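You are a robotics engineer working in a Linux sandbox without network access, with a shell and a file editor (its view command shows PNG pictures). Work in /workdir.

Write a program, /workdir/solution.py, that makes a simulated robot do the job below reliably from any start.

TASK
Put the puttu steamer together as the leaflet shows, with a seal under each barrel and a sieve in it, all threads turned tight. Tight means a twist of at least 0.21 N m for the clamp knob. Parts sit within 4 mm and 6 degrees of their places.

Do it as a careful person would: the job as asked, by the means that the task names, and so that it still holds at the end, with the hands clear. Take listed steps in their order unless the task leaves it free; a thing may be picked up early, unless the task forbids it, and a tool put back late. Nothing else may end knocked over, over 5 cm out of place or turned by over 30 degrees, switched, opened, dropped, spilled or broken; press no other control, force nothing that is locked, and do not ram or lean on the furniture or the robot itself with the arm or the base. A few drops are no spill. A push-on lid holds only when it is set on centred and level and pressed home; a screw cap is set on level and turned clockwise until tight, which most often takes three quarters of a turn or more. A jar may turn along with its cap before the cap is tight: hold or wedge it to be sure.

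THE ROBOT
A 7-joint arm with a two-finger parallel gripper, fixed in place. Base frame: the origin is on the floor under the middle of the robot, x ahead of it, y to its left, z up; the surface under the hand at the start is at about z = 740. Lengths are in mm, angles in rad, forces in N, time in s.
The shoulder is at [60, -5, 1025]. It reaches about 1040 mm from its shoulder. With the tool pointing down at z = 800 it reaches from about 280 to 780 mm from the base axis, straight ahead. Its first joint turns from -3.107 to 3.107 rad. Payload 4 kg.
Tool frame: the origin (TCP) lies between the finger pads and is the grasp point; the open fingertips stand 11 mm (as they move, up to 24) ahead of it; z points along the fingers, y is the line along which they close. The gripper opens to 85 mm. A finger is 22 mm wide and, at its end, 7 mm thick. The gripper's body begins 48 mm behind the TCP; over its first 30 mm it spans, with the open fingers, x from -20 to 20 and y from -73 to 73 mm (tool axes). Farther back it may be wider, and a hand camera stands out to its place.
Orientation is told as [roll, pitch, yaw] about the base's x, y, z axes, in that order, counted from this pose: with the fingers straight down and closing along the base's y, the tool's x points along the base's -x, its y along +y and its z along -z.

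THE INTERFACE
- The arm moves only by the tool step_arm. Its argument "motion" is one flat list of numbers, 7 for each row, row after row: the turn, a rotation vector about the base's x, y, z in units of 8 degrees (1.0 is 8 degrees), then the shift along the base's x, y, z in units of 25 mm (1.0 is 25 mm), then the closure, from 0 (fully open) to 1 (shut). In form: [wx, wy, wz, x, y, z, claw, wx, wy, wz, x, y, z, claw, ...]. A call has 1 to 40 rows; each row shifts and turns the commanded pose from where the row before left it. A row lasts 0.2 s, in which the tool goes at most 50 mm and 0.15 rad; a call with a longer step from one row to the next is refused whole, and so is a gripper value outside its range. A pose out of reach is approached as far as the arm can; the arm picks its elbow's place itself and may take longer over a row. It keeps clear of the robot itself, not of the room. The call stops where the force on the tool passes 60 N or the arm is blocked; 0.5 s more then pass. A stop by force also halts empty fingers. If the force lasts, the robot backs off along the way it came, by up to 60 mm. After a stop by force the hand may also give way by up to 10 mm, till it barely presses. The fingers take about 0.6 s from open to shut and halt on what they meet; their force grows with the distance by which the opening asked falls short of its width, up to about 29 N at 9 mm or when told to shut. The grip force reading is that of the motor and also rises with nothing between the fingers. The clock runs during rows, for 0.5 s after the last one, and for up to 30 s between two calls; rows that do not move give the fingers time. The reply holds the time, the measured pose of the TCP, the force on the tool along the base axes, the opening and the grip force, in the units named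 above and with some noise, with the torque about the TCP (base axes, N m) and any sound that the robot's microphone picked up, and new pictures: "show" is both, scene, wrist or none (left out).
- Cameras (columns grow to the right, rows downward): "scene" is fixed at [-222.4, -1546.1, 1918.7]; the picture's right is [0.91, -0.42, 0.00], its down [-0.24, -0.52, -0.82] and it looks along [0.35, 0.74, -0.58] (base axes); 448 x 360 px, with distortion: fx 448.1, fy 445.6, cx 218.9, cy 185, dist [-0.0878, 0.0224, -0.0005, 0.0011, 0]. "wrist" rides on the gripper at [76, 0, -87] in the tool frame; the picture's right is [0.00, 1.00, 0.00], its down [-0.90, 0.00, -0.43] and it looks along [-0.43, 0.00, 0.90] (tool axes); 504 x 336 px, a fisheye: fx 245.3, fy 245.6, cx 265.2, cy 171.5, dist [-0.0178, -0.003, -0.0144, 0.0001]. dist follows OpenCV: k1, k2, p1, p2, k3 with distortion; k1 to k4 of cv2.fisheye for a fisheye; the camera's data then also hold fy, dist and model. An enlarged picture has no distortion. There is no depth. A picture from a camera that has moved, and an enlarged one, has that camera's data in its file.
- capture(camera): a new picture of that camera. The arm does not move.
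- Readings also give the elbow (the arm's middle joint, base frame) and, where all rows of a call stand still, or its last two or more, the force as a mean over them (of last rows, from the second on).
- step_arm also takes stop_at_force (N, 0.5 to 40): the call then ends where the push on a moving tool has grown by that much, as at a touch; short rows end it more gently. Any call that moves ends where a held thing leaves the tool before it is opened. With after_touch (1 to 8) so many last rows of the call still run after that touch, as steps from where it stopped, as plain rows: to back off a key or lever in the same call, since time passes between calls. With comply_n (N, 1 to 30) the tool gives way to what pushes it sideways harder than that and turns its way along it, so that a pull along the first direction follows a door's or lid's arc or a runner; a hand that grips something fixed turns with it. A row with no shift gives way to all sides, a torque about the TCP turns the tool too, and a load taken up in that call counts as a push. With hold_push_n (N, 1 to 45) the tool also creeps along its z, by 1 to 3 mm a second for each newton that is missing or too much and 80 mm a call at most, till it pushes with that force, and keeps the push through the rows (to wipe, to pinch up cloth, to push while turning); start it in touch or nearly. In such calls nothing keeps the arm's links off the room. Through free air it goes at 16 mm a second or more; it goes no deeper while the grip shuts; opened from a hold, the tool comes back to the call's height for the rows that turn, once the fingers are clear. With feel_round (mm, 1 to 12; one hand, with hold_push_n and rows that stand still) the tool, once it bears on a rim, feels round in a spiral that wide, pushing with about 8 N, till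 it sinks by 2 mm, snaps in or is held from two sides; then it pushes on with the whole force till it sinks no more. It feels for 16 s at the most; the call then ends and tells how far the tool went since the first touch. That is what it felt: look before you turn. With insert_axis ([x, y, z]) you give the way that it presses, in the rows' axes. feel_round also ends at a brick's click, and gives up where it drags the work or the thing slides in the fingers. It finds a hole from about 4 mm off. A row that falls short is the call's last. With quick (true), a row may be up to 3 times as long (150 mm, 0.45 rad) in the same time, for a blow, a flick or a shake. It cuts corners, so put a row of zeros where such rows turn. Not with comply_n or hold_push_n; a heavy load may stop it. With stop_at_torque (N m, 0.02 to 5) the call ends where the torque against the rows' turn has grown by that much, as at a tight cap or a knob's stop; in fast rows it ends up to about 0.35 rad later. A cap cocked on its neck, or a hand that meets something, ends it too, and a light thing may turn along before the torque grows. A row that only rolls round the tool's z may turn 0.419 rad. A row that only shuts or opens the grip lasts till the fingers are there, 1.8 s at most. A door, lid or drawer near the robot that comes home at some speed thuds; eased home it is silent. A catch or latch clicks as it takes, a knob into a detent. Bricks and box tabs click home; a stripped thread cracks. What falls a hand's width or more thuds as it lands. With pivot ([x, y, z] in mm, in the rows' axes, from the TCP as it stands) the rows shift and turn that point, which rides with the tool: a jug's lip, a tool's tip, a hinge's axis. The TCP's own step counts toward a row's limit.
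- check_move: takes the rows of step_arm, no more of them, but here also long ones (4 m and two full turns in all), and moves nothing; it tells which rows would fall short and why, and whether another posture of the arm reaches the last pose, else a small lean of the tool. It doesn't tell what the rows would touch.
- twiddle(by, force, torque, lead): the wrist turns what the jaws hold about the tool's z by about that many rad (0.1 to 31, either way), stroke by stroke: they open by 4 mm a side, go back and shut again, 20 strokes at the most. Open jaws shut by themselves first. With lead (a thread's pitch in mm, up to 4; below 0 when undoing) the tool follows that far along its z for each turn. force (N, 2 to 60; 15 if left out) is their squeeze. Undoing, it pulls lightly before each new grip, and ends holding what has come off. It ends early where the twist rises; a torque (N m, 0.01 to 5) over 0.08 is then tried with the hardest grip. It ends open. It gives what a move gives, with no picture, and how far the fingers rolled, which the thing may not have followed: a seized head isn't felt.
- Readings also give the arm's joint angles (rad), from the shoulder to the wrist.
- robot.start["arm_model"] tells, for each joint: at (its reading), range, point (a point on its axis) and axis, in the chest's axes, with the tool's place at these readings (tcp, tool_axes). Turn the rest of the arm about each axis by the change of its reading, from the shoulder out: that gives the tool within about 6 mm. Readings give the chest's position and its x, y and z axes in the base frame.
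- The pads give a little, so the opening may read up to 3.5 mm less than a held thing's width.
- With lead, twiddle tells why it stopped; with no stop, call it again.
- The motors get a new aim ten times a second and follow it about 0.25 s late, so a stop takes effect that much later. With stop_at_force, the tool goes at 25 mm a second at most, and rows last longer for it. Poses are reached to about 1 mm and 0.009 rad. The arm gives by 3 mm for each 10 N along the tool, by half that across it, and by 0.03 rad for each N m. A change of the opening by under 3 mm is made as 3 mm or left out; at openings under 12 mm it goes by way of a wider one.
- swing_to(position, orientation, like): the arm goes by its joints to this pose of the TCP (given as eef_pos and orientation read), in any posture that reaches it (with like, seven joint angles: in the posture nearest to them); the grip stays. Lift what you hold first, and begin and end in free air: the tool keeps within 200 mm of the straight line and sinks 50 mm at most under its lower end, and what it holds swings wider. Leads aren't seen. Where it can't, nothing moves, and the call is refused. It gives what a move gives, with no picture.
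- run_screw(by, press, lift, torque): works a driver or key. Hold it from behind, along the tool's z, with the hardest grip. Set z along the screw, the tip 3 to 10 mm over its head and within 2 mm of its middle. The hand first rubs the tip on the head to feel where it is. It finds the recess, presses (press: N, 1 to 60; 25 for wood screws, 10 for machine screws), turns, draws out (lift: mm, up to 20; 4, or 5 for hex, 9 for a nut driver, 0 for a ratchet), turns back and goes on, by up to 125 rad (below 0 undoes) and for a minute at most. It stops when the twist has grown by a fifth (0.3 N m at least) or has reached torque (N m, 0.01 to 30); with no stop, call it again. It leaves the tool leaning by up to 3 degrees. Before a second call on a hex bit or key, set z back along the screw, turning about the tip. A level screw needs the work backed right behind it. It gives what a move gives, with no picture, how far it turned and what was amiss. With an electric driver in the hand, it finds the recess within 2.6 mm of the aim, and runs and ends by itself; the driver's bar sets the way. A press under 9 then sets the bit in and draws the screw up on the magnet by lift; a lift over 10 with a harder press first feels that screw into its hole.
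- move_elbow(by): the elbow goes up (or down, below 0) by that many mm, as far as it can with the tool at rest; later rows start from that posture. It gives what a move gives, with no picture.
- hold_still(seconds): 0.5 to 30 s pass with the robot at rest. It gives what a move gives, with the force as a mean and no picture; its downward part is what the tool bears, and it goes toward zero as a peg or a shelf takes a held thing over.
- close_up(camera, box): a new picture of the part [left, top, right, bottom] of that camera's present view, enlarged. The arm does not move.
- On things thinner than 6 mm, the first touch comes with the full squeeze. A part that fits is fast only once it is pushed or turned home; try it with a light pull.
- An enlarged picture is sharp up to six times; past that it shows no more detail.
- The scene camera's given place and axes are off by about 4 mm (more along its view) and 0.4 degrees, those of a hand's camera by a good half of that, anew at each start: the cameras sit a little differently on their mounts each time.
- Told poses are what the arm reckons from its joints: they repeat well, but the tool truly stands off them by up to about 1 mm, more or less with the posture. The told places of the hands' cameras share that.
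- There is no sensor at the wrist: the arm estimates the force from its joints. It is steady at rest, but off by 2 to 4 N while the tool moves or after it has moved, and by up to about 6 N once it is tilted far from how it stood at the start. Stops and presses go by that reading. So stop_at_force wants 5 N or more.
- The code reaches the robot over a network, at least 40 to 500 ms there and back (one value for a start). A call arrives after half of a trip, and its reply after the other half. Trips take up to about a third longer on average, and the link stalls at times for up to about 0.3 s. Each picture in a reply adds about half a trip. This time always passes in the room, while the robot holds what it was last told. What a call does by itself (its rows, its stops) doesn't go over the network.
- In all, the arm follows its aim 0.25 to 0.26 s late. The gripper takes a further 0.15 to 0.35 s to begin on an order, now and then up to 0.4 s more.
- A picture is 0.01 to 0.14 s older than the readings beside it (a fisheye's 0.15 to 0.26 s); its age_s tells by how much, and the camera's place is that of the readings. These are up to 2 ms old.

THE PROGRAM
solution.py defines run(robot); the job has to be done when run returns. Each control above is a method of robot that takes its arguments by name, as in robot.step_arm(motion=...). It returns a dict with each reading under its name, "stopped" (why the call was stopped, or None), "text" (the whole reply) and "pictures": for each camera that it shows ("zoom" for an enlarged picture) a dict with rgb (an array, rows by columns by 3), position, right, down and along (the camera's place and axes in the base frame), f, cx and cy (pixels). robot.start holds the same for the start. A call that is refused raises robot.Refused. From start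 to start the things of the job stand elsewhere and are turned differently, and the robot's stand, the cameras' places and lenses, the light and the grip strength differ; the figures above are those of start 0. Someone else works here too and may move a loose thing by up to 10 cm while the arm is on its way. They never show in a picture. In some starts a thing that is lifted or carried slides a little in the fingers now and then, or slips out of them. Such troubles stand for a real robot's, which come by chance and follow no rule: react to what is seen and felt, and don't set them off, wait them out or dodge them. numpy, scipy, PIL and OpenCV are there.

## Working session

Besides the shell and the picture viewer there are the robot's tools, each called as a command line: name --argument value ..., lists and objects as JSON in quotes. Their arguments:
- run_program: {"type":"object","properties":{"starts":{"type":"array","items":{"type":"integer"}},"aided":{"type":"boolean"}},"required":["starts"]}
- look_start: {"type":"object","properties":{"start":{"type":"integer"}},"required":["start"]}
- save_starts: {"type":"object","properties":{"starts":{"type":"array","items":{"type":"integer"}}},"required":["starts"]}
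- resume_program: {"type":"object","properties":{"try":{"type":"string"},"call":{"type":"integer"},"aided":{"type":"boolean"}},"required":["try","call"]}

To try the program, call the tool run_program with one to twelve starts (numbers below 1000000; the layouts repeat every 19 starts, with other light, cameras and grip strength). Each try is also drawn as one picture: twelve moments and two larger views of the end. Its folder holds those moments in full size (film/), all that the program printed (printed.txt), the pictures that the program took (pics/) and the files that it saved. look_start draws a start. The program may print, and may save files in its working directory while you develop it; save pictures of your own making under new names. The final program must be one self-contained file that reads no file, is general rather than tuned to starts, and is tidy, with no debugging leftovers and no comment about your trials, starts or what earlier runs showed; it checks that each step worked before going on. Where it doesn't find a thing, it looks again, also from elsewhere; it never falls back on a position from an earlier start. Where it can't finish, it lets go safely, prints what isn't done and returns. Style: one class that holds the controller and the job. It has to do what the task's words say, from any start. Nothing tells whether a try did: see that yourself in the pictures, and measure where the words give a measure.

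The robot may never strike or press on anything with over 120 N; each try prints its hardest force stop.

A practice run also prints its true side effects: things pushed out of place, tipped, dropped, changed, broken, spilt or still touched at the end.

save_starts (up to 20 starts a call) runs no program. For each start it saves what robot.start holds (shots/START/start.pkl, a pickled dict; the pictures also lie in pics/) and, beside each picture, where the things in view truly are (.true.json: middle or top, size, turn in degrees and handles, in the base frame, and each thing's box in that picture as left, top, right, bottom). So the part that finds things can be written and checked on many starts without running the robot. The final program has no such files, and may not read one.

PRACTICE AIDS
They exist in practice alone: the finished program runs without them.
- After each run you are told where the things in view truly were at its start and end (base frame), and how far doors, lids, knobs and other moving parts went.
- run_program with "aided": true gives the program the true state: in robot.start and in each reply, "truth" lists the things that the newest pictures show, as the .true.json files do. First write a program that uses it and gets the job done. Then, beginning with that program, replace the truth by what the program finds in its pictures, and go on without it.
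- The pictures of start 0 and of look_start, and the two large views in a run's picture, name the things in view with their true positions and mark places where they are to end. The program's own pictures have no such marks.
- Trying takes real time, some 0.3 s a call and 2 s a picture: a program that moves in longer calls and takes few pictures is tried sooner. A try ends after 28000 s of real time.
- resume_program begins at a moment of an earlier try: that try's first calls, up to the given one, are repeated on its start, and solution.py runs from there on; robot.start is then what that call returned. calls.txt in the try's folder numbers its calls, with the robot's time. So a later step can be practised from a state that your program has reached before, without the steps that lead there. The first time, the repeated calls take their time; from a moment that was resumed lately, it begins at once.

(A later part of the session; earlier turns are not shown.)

```bash
cd /workdir; sed -n 1,520p src/main.py
```

```text
"""Puts the puttu steamer together in the order of its leaflet.

Lengths are in mm, angles in rad. A part's pose is [x, y, z, tilt x, tilt y, turn] of the middle of its foot.
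"""
import itertools
from types import SimpleNamespace as Record

import cv2
import numpy as np
from scipy.optimize import least_squares
from scipy.spatial.transform import Rotation

TABLE = 740.0
CRUISE = TABLE + 150.0          # nothing of hand or load travels lower than this
THIRDS = np.arange(3) * 2 * np.pi / 3

# The arm and its hand.
SHOULDER = np.array([60.0, 0.0, 1025.0])
UPPER_ARM, FOREARM, HAND = 420.8, 314.3, 309.5
DOWN = np.diag([-1.0, 1.0, -1.0])
CAMERA_PLACE = np.array([76.0, 0.0, -87.0])
CAMERA_AXES = np.array([[0.0, 1.0, 0.0], [-0.9028, 0.0, -0.4302], [-0.4302, 0.0, 0.9028]]).T
OPEN = 85.0
SWIVELS = (0.7, 5.6)            # the tool's yaw, counted from its azimuth, that the last joint allows

# The steamer; heights count from the table.
STUD_CIRCLE, STUD_TOP = 112.7, 103.0
NOZZLE_CIRCLE, NOZZLE_TOP = 53.35, 114.0
LIP_TOP, BARREL_TOP = 79.5, 231.5
THREAD_START, PITCH = 95.9, 1.25
TWIST_ASKED, TWIST_AIMED = 0.21, 0.30

# What a pixel can look like.
MAT, WARM, RED, DARK, METAL, SOLID = range(6)
ALL, NEAR, FAR = 0, 1, -1

# Per part: its size; where the fingers take it (wall: so far off its axis, hold: so high over its foot); the
# height of its foot where it first meets the steamer (entry), where the lowering ends (touch) and in place (seat);
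# looks: rings (shade, inner radius, outer radius, height, shift to the camera) by which it is found from afar;
# edges: circles (radius, height, side on which the camera sees it) by which it is measured from nearby.
PARTS = {
    'boiler': Record(
        count=1, radius=101, height=80,
        looks=[(SOLID, 86, 96, 77, 0), (SOLID, 0, 80, 77, 0), (MAT, 106, 112, 77, 0)],
        edges=[(85.4, 74.5, ALL), (100.4, 79.0, FAR)]),
    'deck': Record(
        count=1, radius=98, height=30, wall=0, hold=6, width=8, opening=25, entry=103, touch=84, seat=84,
        looks=[(METAL, 82, 94, 4, 0), (SOLID, 0, 80, 4, 0), (MAT, 103, 110, 4, 0)],
        edges=[(97.5, 4.0, FAR)]),
    'gasket': Record(
        count=1, radius=95, height=9, wall=90.4, hold=3, width=9, opening=30, entry=80, touch=76.5, seat=74.5,
        looks=[(DARK, 88, 92, 4, 0), (MAT, 74, 80, 4, 0), (MAT, 100, 106, 4, 0)],
        edges=[(86.0, 9.0, NEAR), (85.8, 0.5, FAR), (95.1, 9.0, FAR), (94.8, 0.0, NEAR)]),
    'seal': Record(
        count=3, radius=28.6, height=9, wall=24.9, hold=3, width=8, opening=19, entry=114, touch=111, seat=88,
        looks=[(WARM, 23, 28, 4, 0), (MAT, 0, 15, 4, 0), (MAT, 34, 39, 4, 0)],
        edges=[(22.6, 7.6, ALL), (22.6, 0.8, FAR), (28.6, 8.6, FAR), (28.6, 0.0, NEAR)]),
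    'barrel': Record(
        count=3, radius=27, height=135, wall=0, hold=107, width=51, opening=70, entry=114, touch=96.6, seat=96.6,
        looks=[(WARM, 0, 4, 80, 27), (MAT, 0, 4, 15, 27), (METAL, 22, 26, 135, 0), (DARK, 0, 18, 135, 0)],
        edges=[(22.5, 134.6, ALL), (25.4, 134.8, FAR)]),
    'lid': Record(
        count=3, radius=29.5, height=31, wall=0, hold=17, width=16, opening=34, entry=231.5, touch=219.7, seat=219.7,
        looks=[(METAL, 14, 26, 15, 0), (DARK, 0, 5, 26, 0), (MAT, 35, 39, 15, 0)],
        edges=[(27.7, 15.0, ALL), (5.9, 31.0, ALL), (8.0, 15.0, NEAR)]),
    'sieve': Record(
        count=3, radius=21.5, height=104, wall=0, hold=91, width=13, opening=32, entry=231.5, touch=133, seat=118.5,
        looks=[(METAL, 5, 18, 4, 0), (MAT, 26, 31, 4, 0), (METAL, 0, 3, 98, 0)],
        edges=[(21.5, 3.0, ALL), (4.4, 104.0, ALL)]),
    'knob': Record(
        count=3, radius=15, height=22, wall=0, hold=4, width=30, opening=48, entry=103, touch=95.9, seat=88,
        looks=[(DARK, 0, 11, 15, 0), (MAT, 22, 27, 15, 0)],
        edges=[(13.4, 21.5, ALL), (15.1, 0.0, NEAR), (14.9, 19.5, FAR)]),
    'weight': Record(
        count=1, radius=11, height=32, wall=0, hold=14, width=22, opening=40, entry=114, touch=96, seat=96,
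        looks=[(RED, 0, 6, 26, 0), (MAT, 17, 22, 26, 0)],
        edges=[(7.9, 32.0, ALL), (10.9, 29.0, FAR), (10.9, 18.5, NEAR)]),
}
ORDER = ('gasket', 'deck', 'knob', 'weight', 'seal', 'barrel', 'sieve', 'lid')


class SteamerJob:
    """Finds the parts with the hand's camera, fits them one by one and checks each. Troubles are RuntimeErrors."""

    def __init__(self, robot):
        self.robot = robot
        self.lens = robot.start['pictures']['wrist']
        self.mount = np.zeros(6)        # correction of the camera's told place (mm) and axes (mrad)
        self.opening = OPEN
        self.read(robot.start)
        self.aim = (self.position, self.rotation)
        self.facing = None              # azimuth of the table's middle
        self.mat_hue = None
        self.steamer = None
        self.leaflet = None
        self.loose = []
        self.load = None
        self.fitted = dict.fromkeys(ORDER, 0)

    # ---------------------------------------------------------------- geometry

    @staticmethod
    def heading(angle):
        angle = np.asarray(angle, float)
        return np.stack([np.cos(angle), np.sin(angle), 0 * angle], -1)

    @staticmethod
    def up(height):
        return np.array([0.0, 0.0, height])

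    @staticmethod
    def turn(vector):
        return Rotation.from_rotvec(vector).as_matrix()

    @staticmethod
    def azimuth(point):
        return np.arctan2(point[1] - SHOULDER[1], point[0] - SHOULDER[0])

    @staticmethod
    def radius(point):
        return np.hypot(point[0] - SHOULDER[0], point[1] - SHOULDER[1])

    @staticmethod
    def within_third(angle):
        """The smallest turn that does the same to a thing with three like sides."""
        return (angle + np.pi / 3) % (2 * np.pi / 3) - np.pi / 3

    @staticmethod
    def fingertip(opening):
        """How far the fingertips stand ahead of the TCP."""
        return np.interp(opening, [0, 15, 30, 45, 60, 85], [24.0, 24.4, 23.5, 21.6, 18.8, 11.0])

    def orient(self, yaw, lean=0.0, side=0.0):
        """The tool's axes; lean is about the closing line and raises the camera."""
        return self.turn([0, 0, yaw]) @ self.turn([side, lean, 0]) @ DOWN

    def axes(self, pose):
        return self.turn([pose[3], pose[4], 0]) @ self.turn([0, 0, pose[5]])

    def to_polar(self, position, rotation):
        """A tool pose as azimuth, radius, height, yaw from the azimuth, lean and side."""
        hinge = np.cross([0, 0, -1.0], rotation[:, 2])
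        size = max(np.linalg.norm(hinge), 1e-12)
        tilt = hinge / size * np.arctan2(size, -rotation[2, 2])
        level = self.turn(-tilt) @ rotation @ DOWN
        yaw = np.arctan2(level[1, 0], level[0, 0])
        side, lean, _ = self.turn([0, 0, -yaw]) @ tilt
        azimuth = self.azimuth(position)
        return np.array([azimuth, self.radius(position), position[2], (yaw - azimuth) % (2 * np.pi), lean, side])

    def from_polar(self, polar):
        azimuth, radius, height, swivel, lean, side = polar
        position = SHOULDER * [1, 1, 0] + radius * self.heading(azimuth) + self.up(height)
        return position, self.orient(azimuth + swivel, lean, side)

    def reachable(self, position, rotation):
        """Whether the arm, elbow up, gets there with its joints well inside their ranges."""
        wrist = position - HAND * rotation[:, 2] - SHOULDER
        span = np.linalg.norm(wrist)
        if not 243 < span < 720:
            return False
        rise = np.arcsin(wrist[2] / span) + np.arccos((UPPER_ARM**2 + span**2 - FOREARM**2) / (2 * UPPER_ARM * span))
        elbow = UPPER_ARM * (np.cos(rise) * self.heading(np.arctan2(wrist[1], wrist[0])) + self.up(np.sin(rise)))
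        forearm = rotation.T @ (wrist - elbow) / FOREARM
        bend = np.arccos(min(forearm[2], 1.0))
        return bend < 0.3 or bend < 1.92 and abs(np.arctan2(forearm[1], forearm[0])) < 2.4

    # ---------------------------------------------------------------- what is in the way

    def hand_points(self, opening):
        """Points on the fingers, their links, the wrist and the camera, in the tool's frame."""
        tip, half = self.fingertip(opening), opening / 2
        knuckle = 64 + 9 * opening / OPEN
        profile = [(11, half, tip), (11, half + 7, tip), (11, half + 9, tip - 18), (11, half + 14, tip - 36),
                   (14, half + 28, tip - 48), (16, (half + 28 + knuckle) / 2, (tip - 98) / 2), (20, knuckle, -50),
                   (20, knuckle, -78), (20, 0, -48), (20, 25, -48)]
        points = [[i * x, j * y, z] for x, y, z in profile for i in (-1, 0, 1) for j in (-1, 1)]
        points += [[45 * np.cos(a), 45 * np.sin(a), -z] for a in np.arange(12) * np.pi / 6
                   for z in (78, 110, 150, 200, 255, 310)]
        points += list(itertools.product((55, 76, 99), (-22, 0, 22), (-70, -115)))
        return np.array(points, float)

    def obstacles(self):
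        """The robot's column and all that stands on the table, as upright cylinders (x, y, radius, top)."""
        found = [(*SHOULDER[:2], 75, 360)]
        for thing in self.loose:
            part, place = PARTS[thing.kind], thing.pose[:3]
            found.append((*place[:2], part.radius, part.height))
            if thing.kind == 'deck':
                found += [(*ear[:2], 13, 4) for ear in place + STUD_CIRCLE * self.heading(thing.pose[5] + THIRDS)]
        if self.steamer is not None:
            middle, angle = self.steamer[:3], self.steamer[5]
            found.append((*middle[:2], 101, 88))
            found += [(*stud[:2], 15, 110) for stud in middle + STUD_CIRCLE * self.heading(angle + THIRDS)]
            bearings = angle + np.add.outer([-np.pi / 2, np.pi / 2], [-0.24, 0, 0.24]).ravel()
            found += [(*handle[:2], 18, 70) for handle in middle + 120 * self.heading(bearings)]
            if self.fitted['deck']:
                found.append((*middle[:2], 76, NOZZLE_TOP))
            for kind in ('weight', 'barrel', 'lid'):
                part = PARTS[kind]
                found += [(*self.seat(kind, index)[:2], part.radius, part.seat + part.height) for index in range(self.fitted[kind])]
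        return np.array(found) + [0, 0, 0, TABLE]

    def gaps(self, points, obstacles):
        """The least distance of these points from each obstacle and from the leaflet."""
        beside = np.linalg.norm(points[:, None, :2] - obstacles[:, :2], axis=2) - obstacles[:, 2]
        above = points[:, 2:] - obstacles[:, 3]
        outside = np.hypot(beside.clip(0), above.clip(0))
        gaps = np.where(outside > 0, outside, np.maximum(beside, above)).min(0)
        if self.leaflet is None:
            return gaps
        depth, across, height = ((points - self.leaflet[:3]) @ self.axes(self.leaflet)).T
        faces = [0.45 * height - 0.89 * depth, abs(across) - 213, height - 270, depth - 280]
        return np.append(gaps, np.max(faces, 0).min())

    def lifted(self, position, rotation, floor=CRUISE):
        """The lowest position, from this one up, at which hand and load are clear of everything."""
        points = self.hand_points(self.opening)
        if self.load:
            reach = STUD_CIRCLE + 13 if self.load.kind == 'deck' else PARTS[self.load.kind].radius
            rim = self.heading(np.arange(24) * np.pi / 12)
            disc = np.vstack([share * reach * rim for share in (0.4, 0.7, 1)])
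            points = np.vstack([points, disc @ self.load.axes.T + self.load.foot])
        points = points @ rotation.T + position
        obstacles = self.obstacles()[1:]
        rise = max(0.0, floor - points[:, 2].min())
        while len(obstacles) and self.gaps(points + self.up(rise), obstacles).min() < 14:
            rise += 8
        return position + self.up(rise)

    def crowding(self, position, rotation, opening, obstacles):
        gaps = self.gaps(self.hand_points(opening) @ rotation.T + position, obstacles)
        return np.sum((22 - gaps).clip(0) ** 2) / 20 + 10 * np.sum((4 - gaps).clip(0))

    # ---------------------------------------------------------------- motion

    def read(self, reply):
        self.reply = reply
        self.position = np.array(reply['eef_pos'], float)
        self.rotation = Rotation.from_euler('xyz', reply['orientation']).as_matrix() @ DOWN
        return reply

    def command(self, control, **arguments):
        try:
            return self.read(getattr(self.robot, control)(**arguments))
        except self.robot.Refused as refusal:
            self.aim = (self.position, self.rotation)
            raise RuntimeError(f'{control} was refused: {refusal}') from refusal

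    def here(self):
        """The commanded pose in polar form, its yaw on the branch that the last joint is on."""
        polar = self.to_polar(*self.aim)
        polar[3] += 2 * np.pi * np.round((self.reply['joint angles'][6] + np.pi - polar[3]) / (2 * np.pi))
        return polar

    @staticmethod
    def subdivide(corners, step, turn):
        way = []
        for start, goal in zip(corners, corners[1:]):
            change = goal - start
            length = np.linalg.norm([change[0] * max(start[1], goal[1]), change[1], change[2]])
            angle = np.linalg.norm([change[0] + change[3], change[4], change[5]])
            count = int(np.ceil(max(length / step, angle / turn) - 1e-6))
            way += [start + change * (i + 1) / count for i in range(count)]
        return way

    def follow(self, way, **guard):
        """Moves through polar poses, a row each. Says whether a guard ended it; any other stop is a trouble."""
        poses = [self.from_polar(polar) for polar in way]
        for first in range(0, len(poses), 40):
            rows = []
            for position, rotation in poses[first:first + 40]:
                rows += [*Rotation.from_matrix(rotation @ self.aim[1].T).as_rotvec() / np.radians(8),
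                         *(position - self.aim[0]) / 25, 1 - self.opening / OPEN]
                self.aim = (position, rotation)
            stopped = self.command('step_arm', motion=[float(value) for value in rows], **guard)['stopped']
            short = np.linalg.norm(self.position - self.aim[0]) > 12 and 'out of reach' in self.reply['text']
            self.track(bool(stopped), bool(guard))
            if self.load and not self.holding():
                raise RuntimeError(f'the {self.load.kind} left the fingers')
            if short or stopped and not guard:
                raise RuntimeError(stopped or 'the arm fell short')
            if stopped:
                return True
        return False

    def track(self, stopped, guarded):
        """Keeps the reckoned aim in step with where the arm is."""
        position, rotation = self.aim
        shift = self.position - position
        twist = Rotation.from_matrix(self.rotation @ rotation.T).as_rotvec()
        share = 0.0 if guarded else 0.2
        shift[:2] *= 1 if np.linalg.norm(shift[:2]) > 1.5 else share
        shift[2] *= 1 if stopped or abs(shift[2]) > 1.5 else share
        twist *= 1 if np.linalg.norm(twist) > 0.015 else share
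        self.aim = (position + shift, self.turn(twist) @ rotation)

    def move(self, position, rotation=None, step=30.0, **guard):
        start = self.here()
        goal = self.to_polar(position, self.aim[1] if rotation is None else rotation)
        goal[3] += 2 * np.pi * np.round((start[3] - goal[3]) / (2 * np.pi))
        return self.follow(self.subdivide([start, goal], step, 0.14) + [goal] * (1 if guard else 2), **guard)

    def lower(self, height, force, step=2.0):
        """Goes straight down; says whether it touched something on the way."""
        return self.move(np.append(self.aim[0][:2], height), step=step, stop_at_force=force)

    def rise(self, by):
        self.move(self.aim[0] + self.up(by))

    def raise_elbow(self):
        """The elbow swivels out of the upright as the arm works; brings it back in free air."""
        wrist = self.position - HAND * self.rotation[:, 2]
        if abs((self.reply['elbow'] - SHOULDER) @ self.heading(self.azimuth(wrist) + np.pi / 2)) > 130:
            self.move(self.lifted(*self.aim))
            self.command('move_elbow', by=400)
            self.aim = (self.position, self.rotation)

    def travel(self, position, rotation):
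        """Goes straight up, across above everything, swinging on a circle short of the leaflet, and straight down."""
        self.raise_elbow()
        start, goal = self.here(), self.to_polar(position, rotation)
        corners = [start, goal]
        if abs(goal[0] - start[0]) > 0.2 or abs(goal[3:] - start[3:]).max() > 0.3:
            inner = [np.minimum(polar, [np.inf, 540, np.inf, np.inf, np.inf, np.inf]) for polar in corners]
            corners = [start, *inner, goal]
        way = [start.copy(), *self.subdivide(corners, 40, 0.14)]
        needed = [self.lifted(*self.from_polar(polar * [1, 1, 0, 1, 1, 1]))[2] for polar in way]
        for polar, least in zip(way, needed):
            polar[2] = max(polar[2], *needed)
            while polar[2] > least + 8 and not self.reachable(*self.from_polar(polar)):
                polar[2] -= 8
        legs = [start, way[0]], way, [way[-1], goal]
        self.follow([polar for leg in legs for polar in self.subdivide(leg, 41, 0.145) + [leg[-1]]] + [goal])

    def set_fingers(self, opening):
        self.opening = opening
        return self.command('step_arm', motion=[0.0] * 6 + [1 - opening / OPEN])['grip_width']

    def holding(self):
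        return abs(self.reply['grip_width'] - PARTS[self.load.kind].width) < 4.5

    def release(self, opening):
        self.load = None
        self.set_fingers(opening)

    # ---------------------------------------------------------------- the camera

    def camera(self, picture):
        left, _, right = np.linalg.svd(np.array([picture['right'], picture['down'], picture['along']]).T)
        axes = left @ right
        return picture['position'] + axes @ self.mount[:3], axes @ self.turn(self.mount[3:] / 1000)

    def project(self, picture, points):
        origin, axes = self.camera(picture)
        rays = (points - origin) @ axes
        if picture.get('model') != 'fisheye':
            return rays[..., :2] / rays[..., 2:] * picture['f'] + [picture['cx'], picture['cy']]
        off_axis = np.maximum(np.hypot(rays[..., :1], rays[..., 1:2]), 1e-9)
        angle = np.minimum(np.arctan2(off_axis, rays[..., 2:]), 1.4)
        bent = angle * np.polyval([*picture['dist'][::-1], 1], angle**2)
        return rays[..., :2] / off_axis * bent * [picture['f'], picture['fy']] + [picture['cx'], picture['cy']]

    @staticmethod
    def sample(image, pixels):
        grid = pixels.reshape(-1, pixels.shape[-2], 2).astype(np.float32)
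        return cv2.remap(image, grid, None, cv2.INTER_LINEAR).reshape(pixels.shape[:-1] + image.shape[2:])

    def snap(self):
        return self.robot.capture(camera='wrist')['pictures']['wrist']

    def zoom(self, points):
        """An enlarged picture that holds these points, or the whole picture if they fill much of it."""
        right, down, along = (self.rotation @ CAMERA_AXES).T
        view = dict(self.lens, position=self.position + self.rotation @ CAMERA_PLACE, right=right, down=down, along=along)
        pixels = self.project(view, points)
        middle, half = (pixels.max(0) + pixels.min(0)) / 2, max(np.ptp(pixels, axis=0).max() / 2, 36)
        size = self.lens['rgb'].shape[1::-1]
        box = np.clip([middle - half, middle + half], 0, size)
        if half > 135 or np.ptp(box, axis=0).min() < 20:
            return self.snap()
        return self.robot.close_up(camera='wrist', box=[float(value) for value in box.ravel()])['pictures']['zoom']

    def view_pose(self, target, distance, swivel=np.pi, lean=0.0):
        """A clear, reachable pose from which the camera looks at the target; it slants outward if it has to."""
        azimuth = self.azimuth(target)
        for slant in (0, 0.1, -0.1, 0.2, -0.2, 0.3, 0.45, 0.6):
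            rotation = self.turn(slant * self.heading(azimuth - np.pi / 2)) @ self.orient(azimuth + swivel, lean)
            for extra in (0, 30, 60, 100, 150):
                position = target - rotation @ (CAMERA_PLACE + (distance + extra) * CAMERA_AXES[:, 2])
                clear = self.lifted(position, rotation, TABLE + 50)[2] == position[2]
                if clear and self.reachable(position, rotation):
                    return position, rotation
        return None

    def look_at(self, target, distance):
        """Takes the camera right above the target, with the fingers out of its view."""
        view = self.view_pose(target, distance, lean=0.35)
        if view is None:
            raise RuntimeError('no view from above is free')
        self.travel(*view)
        self.set_fingers(OPEN)

    # ---------------------------------------------------------------- finding things from afar

    @staticmethod
    def hue(rgb):
        return np.log((rgb[..., 0] + 5.0) / (rgb[..., 1] + 5.0))

    def shades(self, picture):
        """How much each pixel looks like each shade; the last layer marks pixels that the open hand leaves free."""
        def ramp(values, none, full):
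            return np.clip((values - none) / (full - none), 0, 1)

        rgb = cv2.GaussianBlur(picture['rgb'].astype(np.float32), (0, 0), 0.6)
        rows, columns = np.indices(rgb.shape[:2])
        u, v = abs(columns - picture['cx']) / picture['f'], (rows - picture['cy']) / picture['fy']
        fingers = np.interp(u, [0.27, 0.28, 0.46, 0.6, 0.8, 1], [0.4, 0.12, 0.12, 0.3, 0.3, 0.5])
        free = (np.hypot(u, v) < 1) & (v < fingers)
        hue, light = self.hue(rgb), rgb[..., 1]
        mat, warm = ramp(hue / self.mat_hue, 0.3, 0.7), ramp(hue, 0.15, 0.35)
        weight = (mat * free).astype(np.float32)
        mat_light = (cv2.GaussianBlur(weight * light, (0, 0), 20) + 1) / (cv2.GaussianBlur(weight, (0, 0), 20) + 0.01)
        grey = (1 - mat) * (1 - warm)
        layers = [mat, warm, ramp(hue, 0.5, 0.8), grey * ramp(light / mat_light, 0.85, 0.65),
                  grey * ramp(light / mat_light, 0.5, 0.7), 1 - mat, free]
        return [layer.astype(np.float32) for layer in layers]

    def chart(self, views, grid, shade, height, shift=0):
        """A shade over a level grid, as a mean over the views; near views count more."""
        total, weights = 0.0, 0.03
        coarse = cv2.resize(grid, None, fx=0.125, fy=0.125, interpolation=cv2.INTER_AREA) + self.up(height)
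        for picture, shades in views:
            sight = picture['position'] - coarse
            toward = sight * [1, 1, 0] / (np.linalg.norm(sight[..., :2], axis=2, keepdims=True) + 1e-6)
            pixels = cv2.resize(self.project(picture, coarse + shift * toward), grid.shape[1::-1])
            weight = (450 / np.linalg.norm(sight, axis=2)) ** 4
            if shift:
                weight = weight * np.clip(np.linalg.norm(sight[..., :2], axis=2) / 100 - 0.7, 0, 1)
            weight = cv2.resize(weight, grid.shape[1::-1]) * self.sample(shades[-1], pixels)
            total, weights = total + weight * self.sample(shades[shade], pixels), weights + weight
        return (total / weights).astype(np.float32)

    def grid(self, pitch):
        steps = (np.arange(int(2000 / pitch) // 8 * 8) + 0.5) * pitch - 1000
        x, y = np.meshgrid(SHOULDER[0] + steps, SHOULDER[1] + steps)
        return np.dstack([x, y, np.full_like(x, TABLE)])

    def best_match(self, chart, grid, poses, pattern):
        """The pose (x, y, turn) at which groups of points (shade, height, points) agree best with the charts."""
        score = 1.0
        for shade, height, points in pattern:
            spots = poses[:, :1] + 1j * poses[:, 1:2] + np.exp(1j * poses[:, 2:]) * np.ravel(points)
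            cells = (np.dstack([spots.real, spots.imag]) - grid[0, 0, :2]) / (grid[0, 1, 0] - grid[0, 0, 0])
            cells = np.clip(np.round(cells).astype(int), 0, len(grid) - 1)
            score = score * (0.05 + chart(shade, height)[cells[..., 1], cells[..., 0]].mean(1))
        x, y, angle = poses[np.argmax(score)]
        return np.array([x, y, TABLE, 0, 0, angle]), np.max(score)

    def detect(self, pictures):
        """Updates the boiler, the leaflet and the loose parts; returns the kinds of which some are missing."""
        pitch = 2.5
        grid, views, charts = self.grid(pitch), [(picture, self.shades(picture)) for picture in pictures], {}

        def chart(shade, height, shift=0):
            if (shade, height, shift) not in charts:
                charts[shade, height, shift] = self.chart(views, grid, shade, height, shift)
            return charts[shade, height, shift]

        def away(pose):
            return np.hypot(grid[..., 0] - pose[0], grid[..., 1] - pose[1])

        _, labels, sizes, _ = cv2.connectedComponentsWithStats((chart(MAT, 4) > 0.8).astype(np.uint8))
        mat = labels == 1 + np.argmax(sizes[1:, cv2.CC_STAT_AREA])
        on_table = np.zeros(mat.shape, np.float32)
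        cv2.fillConvexPoly(on_table, cv2.convexHull(cv2.findNonZero(mat.astype(np.uint8))), 1)

        self.loose, missing, taken = [], [], []
        for kind, part in PARTS.items():
            wanted = part.count - self.fitted.get(kind, 0)
            score = on_table.copy()
            for shade, inner, outer, height, shift in part.looks if wanted else []:
                steps = np.arange(-int(outer / pitch), int(outer / pitch) + 1) * pitch
                distance = np.hypot(*np.meshgrid(steps, steps))
                ring = ((inner <= distance) & (distance <= outer)).astype(np.float32)
                score *= cv2.filter2D(chart(shade, height, shift), -1, ring / ring.sum()).clip(0)
            for pose, radius in taken:
                score[away(pose) < radius + part.radius - 5] = 0
            for _ in range(wanted):
                cell = np.unravel_index(score.argmax(), score.shape)
                if score[cell] < (0.5 if kind in ('knob', 'sieve') else 0.25):
                    missing.append(kind)
                    break
                pose = np.append(grid[cell], [0, 0, 0])
                self.loose.append(Record(kind=kind, pose=pose, score=score[cell]))
                taken.append((pose, part.radius))
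                score[away(pose) < 2 * part.radius - 5] = 0

        lugs = STUD_CIRCLE * np.exp(1j * THIRDS)[:, None] + [-6, 6, -7j, 7j]
        handles = np.array([[128j], [-128j]]) + np.arange(-24, 25, 8)
        patterns = {'boiler': [(METAL, 77, lugs), (DARK, 60, handles)], 'deck': [(METAL, 4, lugs)]}
        for thing in self.loose:
            if thing.kind in patterns:
                poses = np.array([[*thing.pose[:2], angle] for angle in np.arange(0, 2 * np.pi, 0.01)])
                thing.pose = self.best_match(chart, grid, poses, patterns[thing.kind])[0]
        if 'boiler' not in missing:
            pose = self.loose.pop(0).pose
            if self.steamer is not None:
                pose[5] = self.steamer[5] + self.within_third(pose[5] - self.steamer[5])
            self.steamer = pose
            self.find_leaflet(chart, grid)
        return missing

    def find_leaflet(self, chart, grid):
        """The leaflet stands behind the boiler: finds the middle and the direction of its lower edge."""
        azimuth = self.azimuth(self.steamer)
        edge, ends = 1j * np.linspace(-200, 200, 15), np.array([[-1j], [1j]])
        pattern = [(SOLID, 4, edge + 8), (MAT, 4, edge - 8), (SOLID, 4, 202 * ends + [8, 16]), (MAT, 4, 222 * ends + [0, 8])]
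        tried = [(*(self.steamer[:3] + self.turn([0, 0, azimuth]) @ [behind, beside, 0])[:2], azimuth + angle)
                 for behind in range(110, 420, 8) for beside in range(-300, 301, 10) for angle in [0]]
```

```bash
cd /workdir; sed -n 520,1050p src/main.py
```

```text
                 for behind in range(110, 420, 8) for beside in range(-300, 301, 10) for angle in [0]]
        poses = (np.array(tried)[:, None] + np.outer(np.arange(-0.7, 0.71, 0.035), [0, 0, 1])).reshape(-1, 3)
        pose, score = self.best_match(chart, grid, poses, pattern)
        if score > 0.3:
            self.leaflet = pose

    def overview(self, azimuth, radius):
        """A picture from high above of the table round this place."""
        station = max(radius, 380)
        rotation = self.orient(azimuth + np.pi, 0.44 - np.arctan2(station - radius, 480))
        camera = SHOULDER * [1, 1, 0] + station * self.heading(azimuth) + self.up(TABLE + 480)
        goal = self.to_polar(camera - rotation @ CAMERA_PLACE, rotation)
        if self.steamer is not None:
            self.travel(*self.from_polar(goal))
        else:
            start = self.here()
            raised = np.maximum(start, [-np.inf, 0, goal[2], -np.inf, -np.inf, -np.inf])
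            self.follow(self.subdivide([start, raised, goal], 48, 0.145) + [goal] * 2)
        return self.snap()

    def survey(self):
        """Looks the whole table over, and again from other places while something is missing."""
        self.opening = OPEN
        pictures = []
        if self.facing is None:
            self.facing, grid = self.azimuth(self.position), self.grid(25)
            for _ in range(2):
                pictures.append(self.overview(self.facing, 330))
                hues = self.hue(np.array([picture['rgb'] for picture in pictures]))
                self.mat_hue = np.median(hues[hues < -0.2])
                mat = self.chart([(picture, self.shades(picture)) for picture in pictures], grid, MAT, 0)
                self.facing = self.azimuth(grid[mat > 0.8].mean(0))
        else:
            pictures.append(self.overview(self.facing, 330))
        for stations in ([(0.8, 300), (0.85, 630), (0.28, 650), (-0.28, 650), (-0.85, 630), (-0.8, 300)],
                         [(-1.15, 480), (-0.55, 480), (0, 250), (0, 520), (0.55, 480), (1.15, 480)]):
            pictures += [self.overview(self.facing + angle, radius) for angle, radius in stations]
            missing = self.detect(pictures)
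            if not missing:
                break
        if 'boiler' in missing:
            raise RuntimeError('the boiler is not to be seen')
        return pictures

    # ---------------------------------------------------------------- measuring from nearby

    def circle(self, radius, height, side=ALL, middle=(0, 0, 0)):
        """Rows of point, outward normal and side along a level circle."""
        count = int(np.clip(4 * radius, 24, 120))
        normals = self.heading(np.arange(count) * 2 * np.pi / count)
        return np.column_stack([radius * normals + middle + self.up(height), normals, np.full(count, side)])

    def outline(self, kind):
        if kind == 'stud':
            return self.circle(2.9, STUD_TOP)
        if kind == 'nozzle':
            return np.vstack([self.circle(5.45, NOZZLE_TOP), self.circle(19.5, NOZZLE_TOP)])
        rows = [self.circle(*edge) for edge in PARTS[kind].edges]
        if kind == 'deck':
            for index, nozzle in enumerate(NOZZLE_CIRCLE * self.heading(THIRDS + np.pi / 3)):
                top = [(5.45, 30), (22.5, 147.2), (27.7, 150.7)][sum(index < self.fitted[on] for on in ('barrel', 'lid'))]
                rows += 2 * [self.circle(*top, ALL, nozzle)]
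        if kind == 'boiler':
            rows += [[*self.turn([0, 0, angle]) @ [along, 10 * side, 76], *self.heading(angle + side * np.pi / 2), ALL]
                     for angle in THIRDS for side in (-1, 1) for along in np.linspace(106, 122, 12)]
        return np.vstack(rows)

    def fit(self, picture, outline, pose, spans, slack):
        """Fits an outline to the picture's edges: a search within spans of the pose, then least squares with the
        pose's likely errors (slack). Returns the pose and the share of the outline that lies on an edge."""
        pose, spans, slack = (np.array(values, float) for values in (pose, spans, slack))
        origin, axes = self.camera(picture)[0], self.axes(pose)
        facing = np.sum((outline[:, 3:6] @ axes.T) * (origin - pose[:3] - outline[:, :3] @ axes.T), 1)
        outline = outline[outline[:, 6] * facing >= 0]

        def pixels(at):
            return self.project(picture, outline[:, :3] @ self.axes(at).T + at[:3])

        def across(at):
            tangents = np.cross([0, 0, 1], outline[:, 3:6])
            along = self.project(picture, (outline[:, :3] + 0.1 * tangents) @ self.axes(at).T + at[:3]) - pixels(at)
            return along[:, ::-1] * [1, -1] / np.linalg.norm(along, axis=1, keepdims=True)

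        rgb = picture['rgb'].astype(np.float32)
        seen = np.all((pixels(pose) > 4) & (pixels(pose) < np.array(rgb.shape[1::-1]) - 5), 1)
        if seen.sum() < 12:
            return pose, 0.0
        outline = outline[seen]
        scale = picture['f'] / np.median((outline[:, :3] @ axes.T + pose[:3] - origin) @ self.camera(picture)[1][:, 2])

        def step_heights(places, normals, width):
            """How much the colour changes across an edge at these pixels, as a share of the brightness."""
            smooth = cv2.GaussianBlur(rgb, (0, 0), 0.7 * width)
            ahead, behind = (self.sample(smooth, places + sign * width * normals) for sign in (1, -1))
            change = np.linalg.norm(ahead - behind, axis=-1) * (ahead.any(-1) & behind.any(-1))
            return change, change / (np.linalg.norm(ahead + behind, axis=-1) / 2 + 25)

        best, lever = pose.copy(), np.linalg.norm(outline[:, :2], axis=1).max()
        units = np.array([1, 1, 1, lever, lever, lever])
        reach = spans * units
        while reach.max() > 0.6:
            pitch = reach.max() / {1: 30, 2: 12}.get(np.count_nonzero(reach), 6)
            steps = [np.arange(-np.ceil(span / pitch), np.ceil(span / pitch) + 1) * pitch for span in reach]
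            tries = np.array(list(itertools.product(*steps))) / units
            turned = {tuple(angles): outline[:, :3] @ self.axes(best + [0, 0, 0, *angles]).T
                      for angles in np.unique(tries[:, 3:], axis=0)}
            places = self.project(picture, np.array([turned[tuple(t[3:])] + best[:3] + t[:3] for t in tries]))
            contrast = step_heights(places, across(best), max(1.0, 0.6 * pitch * scale))[1]
            best += tries[np.argmax(np.mean(contrast / (contrast + 0.15), 1))]
            reach = (spans > 0) * 1.5 * pitch * (pitch > 0.45)

        free, share = slack > 0, 0.0
        for window in (1.5, 0.9, 0.7):
            normals, offsets = across(best), np.linspace(-1, 1, 41) * max(window * scale, 2.0)
            places = pixels(best)[:, None] + offsets[:, None] * normals[:, None]
            change, contrast = step_heights(places, normals[:, None], max(0.9, 0.25 * scale))
            peak, rows = change.argmax(1), np.arange(len(outline))
            found = (contrast[rows, peak] > 0.06) & (peak > 0) & (peak < 40)
            edges, grain = places[rows, peak], max(0.2 * scale, 0.35)

            def misfit(values):
                at = best.copy()
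                at[free] = values
                return np.sum((pixels(at) - edges) * normals, 1)[found] / grain

            def residuals(values):
                errors = misfit(values)
                return np.append(np.sign(errors) * np.sqrt(np.log1p(errors**2)), 2 * (values - pose[free]) / slack[free])

            best[free] = least_squares(residuals, best[free], x_scale=slack[free]).x
            share = np.sum(abs(misfit(best[free])) < 1.7) / len(outline)
        return best, share

    def measure(self, kind, pose, spans, slack):
        """Takes a close picture of a thing that is about at this pose and fits its outline."""
        outline = self.outline(kind)
        points = outline[:, :3] @ self.axes(pose).T + pose[:3]
        margins = (np.array(spans[:3]) + 3) * np.vstack([np.eye(3), -np.eye(3)])
        picture = self.zoom((points[:, None] + margins).reshape(-1, 3))
        return (*self.fit(picture, outline, pose, spans, slack), picture)

    def calibrate(self):
        """Finds how the camera sits on its mount from views of the deck's three holes."""
        deck = self.choose('deck')
        holes = NOZZLE_CIRCLE * self.heading(THIRDS + np.pi / 3) + self.up(30)
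        sights = []
        for distance, swivel, lean in ((250, np.pi, 0.44), (180, 2.1, 0), (180, 0.9, 0), (330, 2.4, 0),
                                       (200, np.pi, -0.3), (180, 4.1, 0), (180, 5.3, 0)):
            view = self.view_pose(deck.pose[:3] + self.up(30), distance, swivel, lean)
            if view is None:
                continue
            self.travel(*view)
            pose, share, picture = self.measure('deck', deck.pose, [12, 12, 0, 0, 0, 0.06], [20, 20, 5, 0.02, 0.02, 1])
            if share < 0.45:
                raise RuntimeError('the deck is not where it was')
            sights.append((picture, self.project(picture, holes @ self.axes(pose).T + pose[:3])))
        if len(sights) < 4:
            raise RuntimeError('too few views of the deck are free')

        def residuals(values):
            self.mount = values[:6]
            points = holes @ self.turn([0, 0, values[8]]).T + [*values[6:8], TABLE + values[9]]
            errors = [(self.project(picture, points) - seen).ravel() / picture['f'] * 1000 for picture, seen in sights]
            return np.concatenate([*errors, values[:6] / [3, 3, 3, 5, 5, 5], values[9:] / 0.7])

        result = least_squares(residuals, [0, 0, 0, 0, 0, 0, *deck.pose[[0, 1, 5]], 0], loss='soft_l1', f_scale=2)
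        if np.sqrt(np.mean(residuals(result.x) ** 2)) > 4:
            self.mount = np.zeros(6)
            raise RuntimeError('the views of the deck disagree')

    def measure_boiler(self):
        """Finds the boiler's middle and the direction of its studs from right above."""
        self.look_at(self.steamer[:3] + self.up(LIP_TOP), 290)
        pose, share, _ = self.measure('boiler', self.steamer, [8, 8, 0, 0, 0, 0.05], [10, 10, 0, 0, 0, 1])
        if share < 0.3:
            raise RuntimeError('the boiler is not where it was')
        self.steamer[[0, 1, 5]] = pose[[0, 1, 5]]

    def locate_deck(self):
        """Finds the steamer anew by its deck."""
        deck = self.steamer + [0, 0, PARTS['deck'].seat, 0, 0, 0]
        self.look_at(deck[:3], 290)
        pose, share, _ = self.measure('deck', deck, [24, 24, 0, 0, 0, 0.2], [30, 30, 0, 0, 0, 1])
        if share < 0.35:
            raise RuntimeError('the steamer is not where it was')
        self.steamer[[0, 1, 5]] = pose[[0, 1, 5]]

    # ---------------------------------------------------------------- taking and setting down

    def choose(self, kind):
        things = [thing for thing in self.loose if thing.kind == kind]
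        if not things:
            raise RuntimeError(f'no {kind} is to be seen')
        return min(things, key=lambda thing: self.radius(thing.pose))

    def grasp_position(self, kind, foot, rotation, side=0):
        """Where the TCP is when the pads' ends hold a part that has its foot there."""
        part, slope = PARTS[kind], np.arccos(min(1.0, -rotation[2, 2]))
        pinch = foot + side * part.wall * rotation[:, 1] * [1, 1, 0]
        pinch[2] += part.hold + 8 * np.cos(slope) + 11 * np.sin(slope)
        return pinch - (self.fingertip(part.width) - 8) * rotation[:, 2]

    def plan_grasp(self, thing):
        """The tool's axes, and the side for a ring, that keep the hand most upright and clear of the neighbours."""
        part, foot, obstacles = PARTS[thing.kind], thing.pose[:3], self.obstacles()
        obstacles = obstacles[np.linalg.norm(obstacles[:, :2] - foot[:2], axis=1) > 1]
        swivels = np.arange(0.8, 5.5, 0.13)
        if thing.kind == 'deck':
            swivels = (thing.pose[5] + np.pi - self.azimuth(foot) + np.add.outer(THIRDS, [-0.2, 0, 0.2]).ravel()) % (2 * np.pi)
        best = (np.inf, None, None)
        for lean in (0, 0.1, -0.1, 0.2, -0.2, 0.3, -0.3, 0.4, -0.4, 0.5, 0.6, 0.7, 0.8, 0.9, 1.0):
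            awkward = 40 * abs(lean) + (100 if thing.kind in ('knob', 'seal') else 5) * (lean != 0)
            for swivel, side in itertools.product(swivels if awkward < best[0] else [], (-1, 1) if part.wall else (0,)):
                # A small ring would swing round between leaning pads; tilted toward it, they lift it level with them.
                tilt = (0, -side * abs(lean)) if thing.kind == 'seal' else (lean, 0)
                rotation = self.orient(self.azimuth(foot) + swivel, *tilt)
                position = self.grasp_position(thing.kind, foot, rotation, side)
                if self.reachable(position, rotation) and self.reachable(position + self.up(CRUISE - foot[2]), rotation):
                    cost = awkward + 2 * abs(swivel - np.pi) + self.crowding(position, rotation, part.opening, obstacles)
                    best = min(best, (cost, rotation, side), key=lambda plan: plan[0])
        if best[1] is None:
            raise RuntimeError(f'the {thing.kind} is out of reach')
        return best[1:]

    def pick(self, thing):
        kind, part = thing.kind, PARTS[thing.kind]
        rotation, side = self.plan_grasp(thing)
        clearance = self.up(part.height - part.hold + 38)
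        self.opening = part.opening
        self.travel(self.grasp_position(kind, thing.pose[:3], rotation, side) + clearance, rotation)
        turns = kind == 'deck'
        pose, share, _ = self.measure(kind, thing.pose, [10, 10, 0, 0, 0, 0.06 * turns], [10, 10, 0, 0, 0, turns])
        if share < 0.4:
            raise RuntimeError(f'the {kind} is not where it was')
        position = self.grasp_position(kind, pose[:3], rotation, side)
        self.move(position + self.up(part.height - part.hold + 12), rotation)
        if self.lower(position[2], 9, step=5):
            raise RuntimeError(f'the fingers met something on their way to the {kind}')
        if abs(self.set_fingers(0) - part.width) > 4:
            self.set_fingers(part.opening)
            raise RuntimeError(f'the fingers missed the {kind}')
        azimuth, _, _, swivel, lean, _ = self.to_polar(self.position, self.rotation)
        level = self.orient(azimuth + swivel, lean)
        foot = self.rotation.T @ (pose[:3] + side * part.wall * level[:, 1] - self.position)
        foot[1] = -side * part.wall
        self.loose = [other for other in self.loose if other is not thing]
        self.load = Record(kind=kind, foot=foot, axes=level.T @ self.axes(pose), origin=pose,
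                           grasp=(position, rotation), lean=round(lean, 2))
        self.move(position + self.up(12), step=6)

    def load_pose(self):
        """Where the held part is taken to be."""
        axes = self.rotation @ self.load.axes
        return np.array([*self.position + self.rotation @ self.load.foot, -axes[1, 2], axes[0, 2],
                         np.arctan2(axes[1, 0], axes[0, 0])])

    def measure_load(self):
        """Sees how the part sits in the fingers."""
        kind = self.load.kind
        turns = kind == 'deck'
        span = 14 if kind == 'gasket' else 5
        pose, share, _ = self.measure(kind, self.load_pose(), [span, span, 0, 0, 0, 0.06 * turns], [5, 5, 0, 0, 0, turns])
        if share > 0.15:
            self.load.foot = self.rotation.T @ (pose[:3] - self.position)
            self.load.axes = self.rotation.T @ self.axes(pose)

    def plan_placing(self, seat):
        """The tool's axes that keep the hand clear of the steamer's other parts when the load is at its seat."""
        kind, part = self.load.kind, PARTS[self.load.kind]
        swivels = np.arange(0.8, 5.5, 0.13)
        if kind == 'deck':
            offset = self.load_pose()[5] - self.azimuth(self.position) - self.to_polar(self.position, self.rotation)[3]
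            swivels = (seat[5] - offset - self.azimuth(seat) + THIRDS) % (2 * np.pi)
        obstacles, plans = self.obstacles(), []
        for swivel in swivels:
            rotation = self.orient(self.azimuth(seat) + swivel, self.load.lean)
            position = np.append(seat[:2], TABLE + part.touch) - rotation @ self.load.foot
            if self.reachable(position, rotation) and self.reachable(self.lifted(position, rotation), rotation):
                cost = 4 * abs(swivel - np.pi) + self.crowding(position, rotation, part.width + 12, obstacles)
                plans.append((cost, rotation))
        if not plans:
            raise RuntimeError(f'the place of the {kind} is out of reach')
        return min(plans, key=lambda plan: plan[0])[1]

    def sight_seat(self, seat, rotation):
        """Carries the load to where the camera sees past it onto what it goes on, and measures that."""
        part = PARTS[self.load.kind]
        mark, top, size = {'gasket': ('boiler', LIP_TOP, 0), 'deck': (None, STUD_TOP, 0), 'knob': ('stud', STUD_TOP, 8),
                           'weight': ('deck', NOZZLE_TOP, 8), 'seal': ('nozzle', NOZZLE_TOP, 20),
                           'barrel': ('nozzle', NOZZLE_TOP, 20)}.get(self.load.kind, ('barrel', BARREL_TOP, 26))
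        position = self.lifted(np.append(seat[:2], TABLE + top + 25) - rotation @ self.load.foot, rotation)
        if size:
            forward = np.cross(rotation[:, 1], [0, 0, -1.0])
            camera = rotation @ (CAMERA_PLACE - self.load.foot)
            drop = (position + rotation @ self.load.foot)[2] - TABLE - top
            past = camera @ forward + (part.radius + 2 - camera @ forward) * (1 + drop / camera[2]) + size
            position = self.lifted(position - max(past, 0) * forward, rotation)
        self.travel(position, rotation)
        if mark is None:
            return seat
        expected = seat.copy()
        expected[2] = TABLE + (PARTS[mark].seat if mark in ORDER else 0)
        turns = mark in ('boiler', 'deck')
        span = 3.5 if mark == 'stud' else 6
        pose, share, _ = self.measure(mark, expected, [span, span, 0, 0, 0, 0.03 * turns], [3, 3, 0, 0, 0, 0.1 * turns])
        if share < 0.2:
            raise RuntimeError(f'the {mark} is not where it was')
        return np.array([*pose[:2], seat[2], 0, 0, pose[5]])

    def foot_height(self):
        return self.load_pose()[2] - TABLE

    def feel_round(self):
        """Lets a load that stands on a rim find its way in."""
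        here = self.here()
        self.follow([here] * 5, hold_push_n=7, feel_round=3, insert_axis=[0, 0, -1])

    def insert(self, seat):
        """Lowers the load into its place by feel; returns that place as measured."""
        kind, part = self.load.kind, PARTS[self.load.kind]
        rotation = self.plan_placing(seat)
        for _ in range(3):
            seat = self.sight_seat(seat, rotation)
            self.measure_load()
            if kind == 'deck':
                held = rotation @ self.load.axes
                rotation = self.turn([0, 0, self.within_third(seat[5] - np.arctan2(held[1, 0], held[0, 0]))]) @ rotation
            level = np.append(seat[:2], TABLE) - rotation @ self.load.foot
            self.move(np.append(level[:2], self.aim[0][2]), rotation)
            self.move(level + self.up(part.entry + 7), rotation, step=20)
            if kind == 'sieve':
                if not self.lower(level[2] + part.entry - 8, 6):
                    self.lower(level[2] + part.touch, 6, step=5)
                    return seat
            else:
                self.lower(level[2] + part.touch - 4, 7)
                if kind in ('knob', 'weight', 'barrel', 'lid') and self.foot_height() > part.touch + 3:
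                    self.feel_round()
                if self.foot_height() < part.touch + 3:
                    return seat
            print(f'the {kind} did not go in: foot at {self.foot_height():.1f}')
        raise RuntimeError(f'the {kind} does not go into its place')

    def put_back(self):
        load = self.load
        position, rotation = load.grasp
        self.travel(position + self.up(25), rotation)
        self.lower(position[2] - 6, 6)
        self.release(PARTS[load.kind].opening)

    def feel_height(self, place, swivel, opening, force):
        """Presses the fingertips on what should be at this place; returns how much higher than that they meet it."""
        self.opening = opening
        rotation = self.orient(self.azimuth(place) + swivel)
        position = place + self.up(self.fingertip(opening))
        self.move(np.append(self.aim[0][:2], position[2] + 36))
        self.move(position + self.up(36), rotation)
        self.lower(position[2] - 4, force, step=3)
        return self.position[2] - position[2]

    def press_gasket(self):
        """Presses the gasket down at three places, and strokes it inward where it rides on the boiler's lip."""
        for _ in range(3):
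            heights = []
            for angle in self.steamer[5] + np.pi / 3 + THIRDS:
                place = self.steamer[:3] + 89 * self.heading(angle) + self.up(PARTS['gasket'].seat + PARTS['gasket'].height)
                swivel = (angle - self.azimuth(place)) % np.pi + np.pi / 2
                heights.append(self.feel_height(place, swivel, 6, 7))
                if heights[-1] > 2.2:
                    self.move(self.aim[0] - 3 * self.heading(angle) - self.up(2), step=1)
            print('GASKET', np.array(heights), file=_log)
            if max(heights) < 2.2:
                return min(heights) > -2.5
        return False

    def press_seal(self, seat):
        """Pushes a seal down its nozzle with a fingertip on either side."""
        swivel = self.here()[3]
        self.rise(14)
        height = self.feel_height(seat[:3] + self.up(8.6), swivel, 48, 14)
        print('SEAL', height, file=_log)
        return abs(height) < 2.5

    def sits(self, kind, seat):
        """Whether the camera, from where it is, sees a part at its seat."""
        pose, share, _ = self.measure(kind, seat, [3, 3, 6, 0, 0, 0], [2, 2, 5, 0, 0, 0])
        return share > 0.3 and np.linalg.norm(pose[:2] - seat[:2]) < 3.5 and abs(pose[2] - seat[2]) < 5

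    def confirm(self, kind, seat):
        """Draws the hand back from a part that it has let go, and checks it by touch or by sight."""
        part = PARTS[kind]
        if kind == 'gasket':
            return self.press_gasket()
        if kind == 'seal':
            return self.press_seal(seat)
        if kind == 'deck':
            self.locate_deck()
            return True
        self.rise(TABLE + part.seat + part.height + 45 + self.fingertip(self.opening) - self.position[2])
        if self.sits(kind, seat):
            return True
        self.look_at(seat[:3] + self.up(part.height), 190)
        return self.sits(kind, seat)

    # ---------------------------------------------------------------- the knobs

    def screw(self, angle, step, **guard):
        """Turns the hand clockwise, following the thread; returns how far it turned."""
        start = self.here()
        self.follow(self.subdivide([start, start - [0, 0, PITCH * angle / (2 * np.pi), angle, 0, 0]], 30, step), **guard)
        return start[3] - self.here()[3]

    def wind_back(self, knob):
        """Lets the knob go, turns back as far as the wrist can and stands upright round the knob."""
        self.release(PARTS['knob'].width + 12)
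        self.move(self.grasp_position('knob', knob[:3], DOWN), self.orient(self.azimuth(knob) + self.here()[3]))
        start = self.here()
        goal = np.array([*start[:3], SWIVELS[1], *start[4:]])
        self.follow(self.subdivide([start, goal], 30, 0.4) + [goal])

    def grip_knob(self):
        if abs(self.set_fingers(0) - PARTS['knob'].width) > 4:
            raise RuntimeError('the knob is not on its stud')

    def run_down(self, knob):
        """Turns a knob that has just been set on its stud down to about a millimetre over the deck."""
        knob[2], goal = TABLE + THREAD_START, TABLE + PARTS['knob'].seat + 1.2
        while knob[2] > goal + 0.1:
            self.wind_back(knob)
            self.grip_knob()
            stroke = min((knob[2] - goal) / PITCH * 2 * np.pi, SWIVELS[1] - SWIVELS[0])
            knob[2] -= PITCH * self.screw(stroke, 0.24) / (2 * np.pi)
        self.release(PARTS['knob'].opening)

    def nudge_round(self):
        """Turns the hand a small step clockwise; returns the torque against it."""
        self.screw(0.1, 0.1)
        return self.reply['torque'][2]

    def turn_tight(self, index):
        """Turns a knob step by step till it has resisted for a while; returns the highest twist that it took."""
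        self.locate_deck()
        knob = self.seat('knob', index) + [0, 0, 1, 0, 0, 0]
        self.opening = PARTS['knob'].width + 12
        rotation = self.orient(self.azimuth(knob) + SWIVELS[1])
        self.travel(self.grasp_position('knob', knob[:3], rotation) + self.up(50), rotation)
        knob, share, _ = self.measure('knob', knob, [5, 5, 0, 0, 0, 0], [5, 5, 0, 0, 0, 0])
        if share < 0.3:
            raise RuntimeError('a knob is not on its stud')
        position = self.grasp_position('knob', knob[:3], rotation)
        self.move(position + self.up(26), rotation)
        if self.lower(position[2], 9, step=5):
            raise RuntimeError('the fingers met something on their way to a knob')
        drag = np.mean([self.nudge_round() for _ in range(8)])
        self.grip_knob()
        excess, twists = 0.0, []
        while excess < 0.6 and len(twists) < 160:
            if self.here()[3] < SWIVELS[0]:
                self.wind_back(knob)
                self.grip_knob()
            twists.append(self.nudge_round() - drag)
            excess = max(0.0, excess + twists[-1] - 0.14)
        self.set_fingers(PARTS['knob'].width + 12)
        print('TWISTS', len(twists), round(drag, 2), np.array(twists[-12:]), file=_log)
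        return max(twists[-8:])

    def tighten(self):
        """Tightens the knobs in turn, and once more, since each one shifts the load on the others."""
        for _ in range(2):
            twists = [self.attempt(self.turn_tight, index) for index in range(3)]
        self.tight = 1
        self.locate_deck()

    # ---------------------------------------------------------------- the job

    def seat(self, kind, index):
        """Where a part belongs."""
        seat = self.steamer + [0, 0, PARTS[kind].seat, 0, 0, 0]
        if kind == 'knob':
            seat[:3] += STUD_CIRCLE * self.heading(seat[5] + THIRDS[index])
        elif PARTS[kind].count == 3:
            seat[:3] += NOZZLE_CIRCLE * self.heading(seat[5] + np.pi / 3 + THIRDS[index])
        return seat

    def install(self, kind):
        part = PARTS[kind]
        if kind in ('gasket', 'deck'):
            self.measure_boiler()
        self.pick(self.choose(kind))
        seat = self.insert(self.seat(kind, self.fitted[kind]))
        if kind == 'knob':
            self.run_down(seat)
        else:
            if kind in ('barrel', 'lid'):
                self.lower(self.aim[0][2] - 8, 10, step=1)
            self.release(part.width + 8)
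        if not self.confirm(kind, seat):
            print(f'the {kind} does not sit right')
        self.fitted[kind] += 1

    def attempt(self, action, *arguments):
        """Does a step; after a trouble it frees the hand, looks the table over and tries again."""
        for _ in range(3):
            try:
                return action(*arguments)
            except RuntimeError as trouble:
                print(f'{trouble}; looking again')
                if self.load and self.holding():
                    self.put_back()
                self.load = None
                self.move(self.lifted(*self.aim))
                self.survey()
                if self.fitted['deck']:
                    self.locate_deck()
        raise RuntimeError('gave up')

    def run(self):
        pictures = self.survey()
        self.attempt(self.calibrate)
        self.detect(pictures)
        for kind in ORDER:
            while self.fitted[kind] < PARTS[kind].count:
                self.attempt(self.install, kind)
            if kind == 'knob' and not getattr(self, 'tight', 0):
                self.tighten()
        self.opening = OPEN
        self.overview(self.facing, 330)


def run(robot):
    SteamerJob(robot).run()
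```

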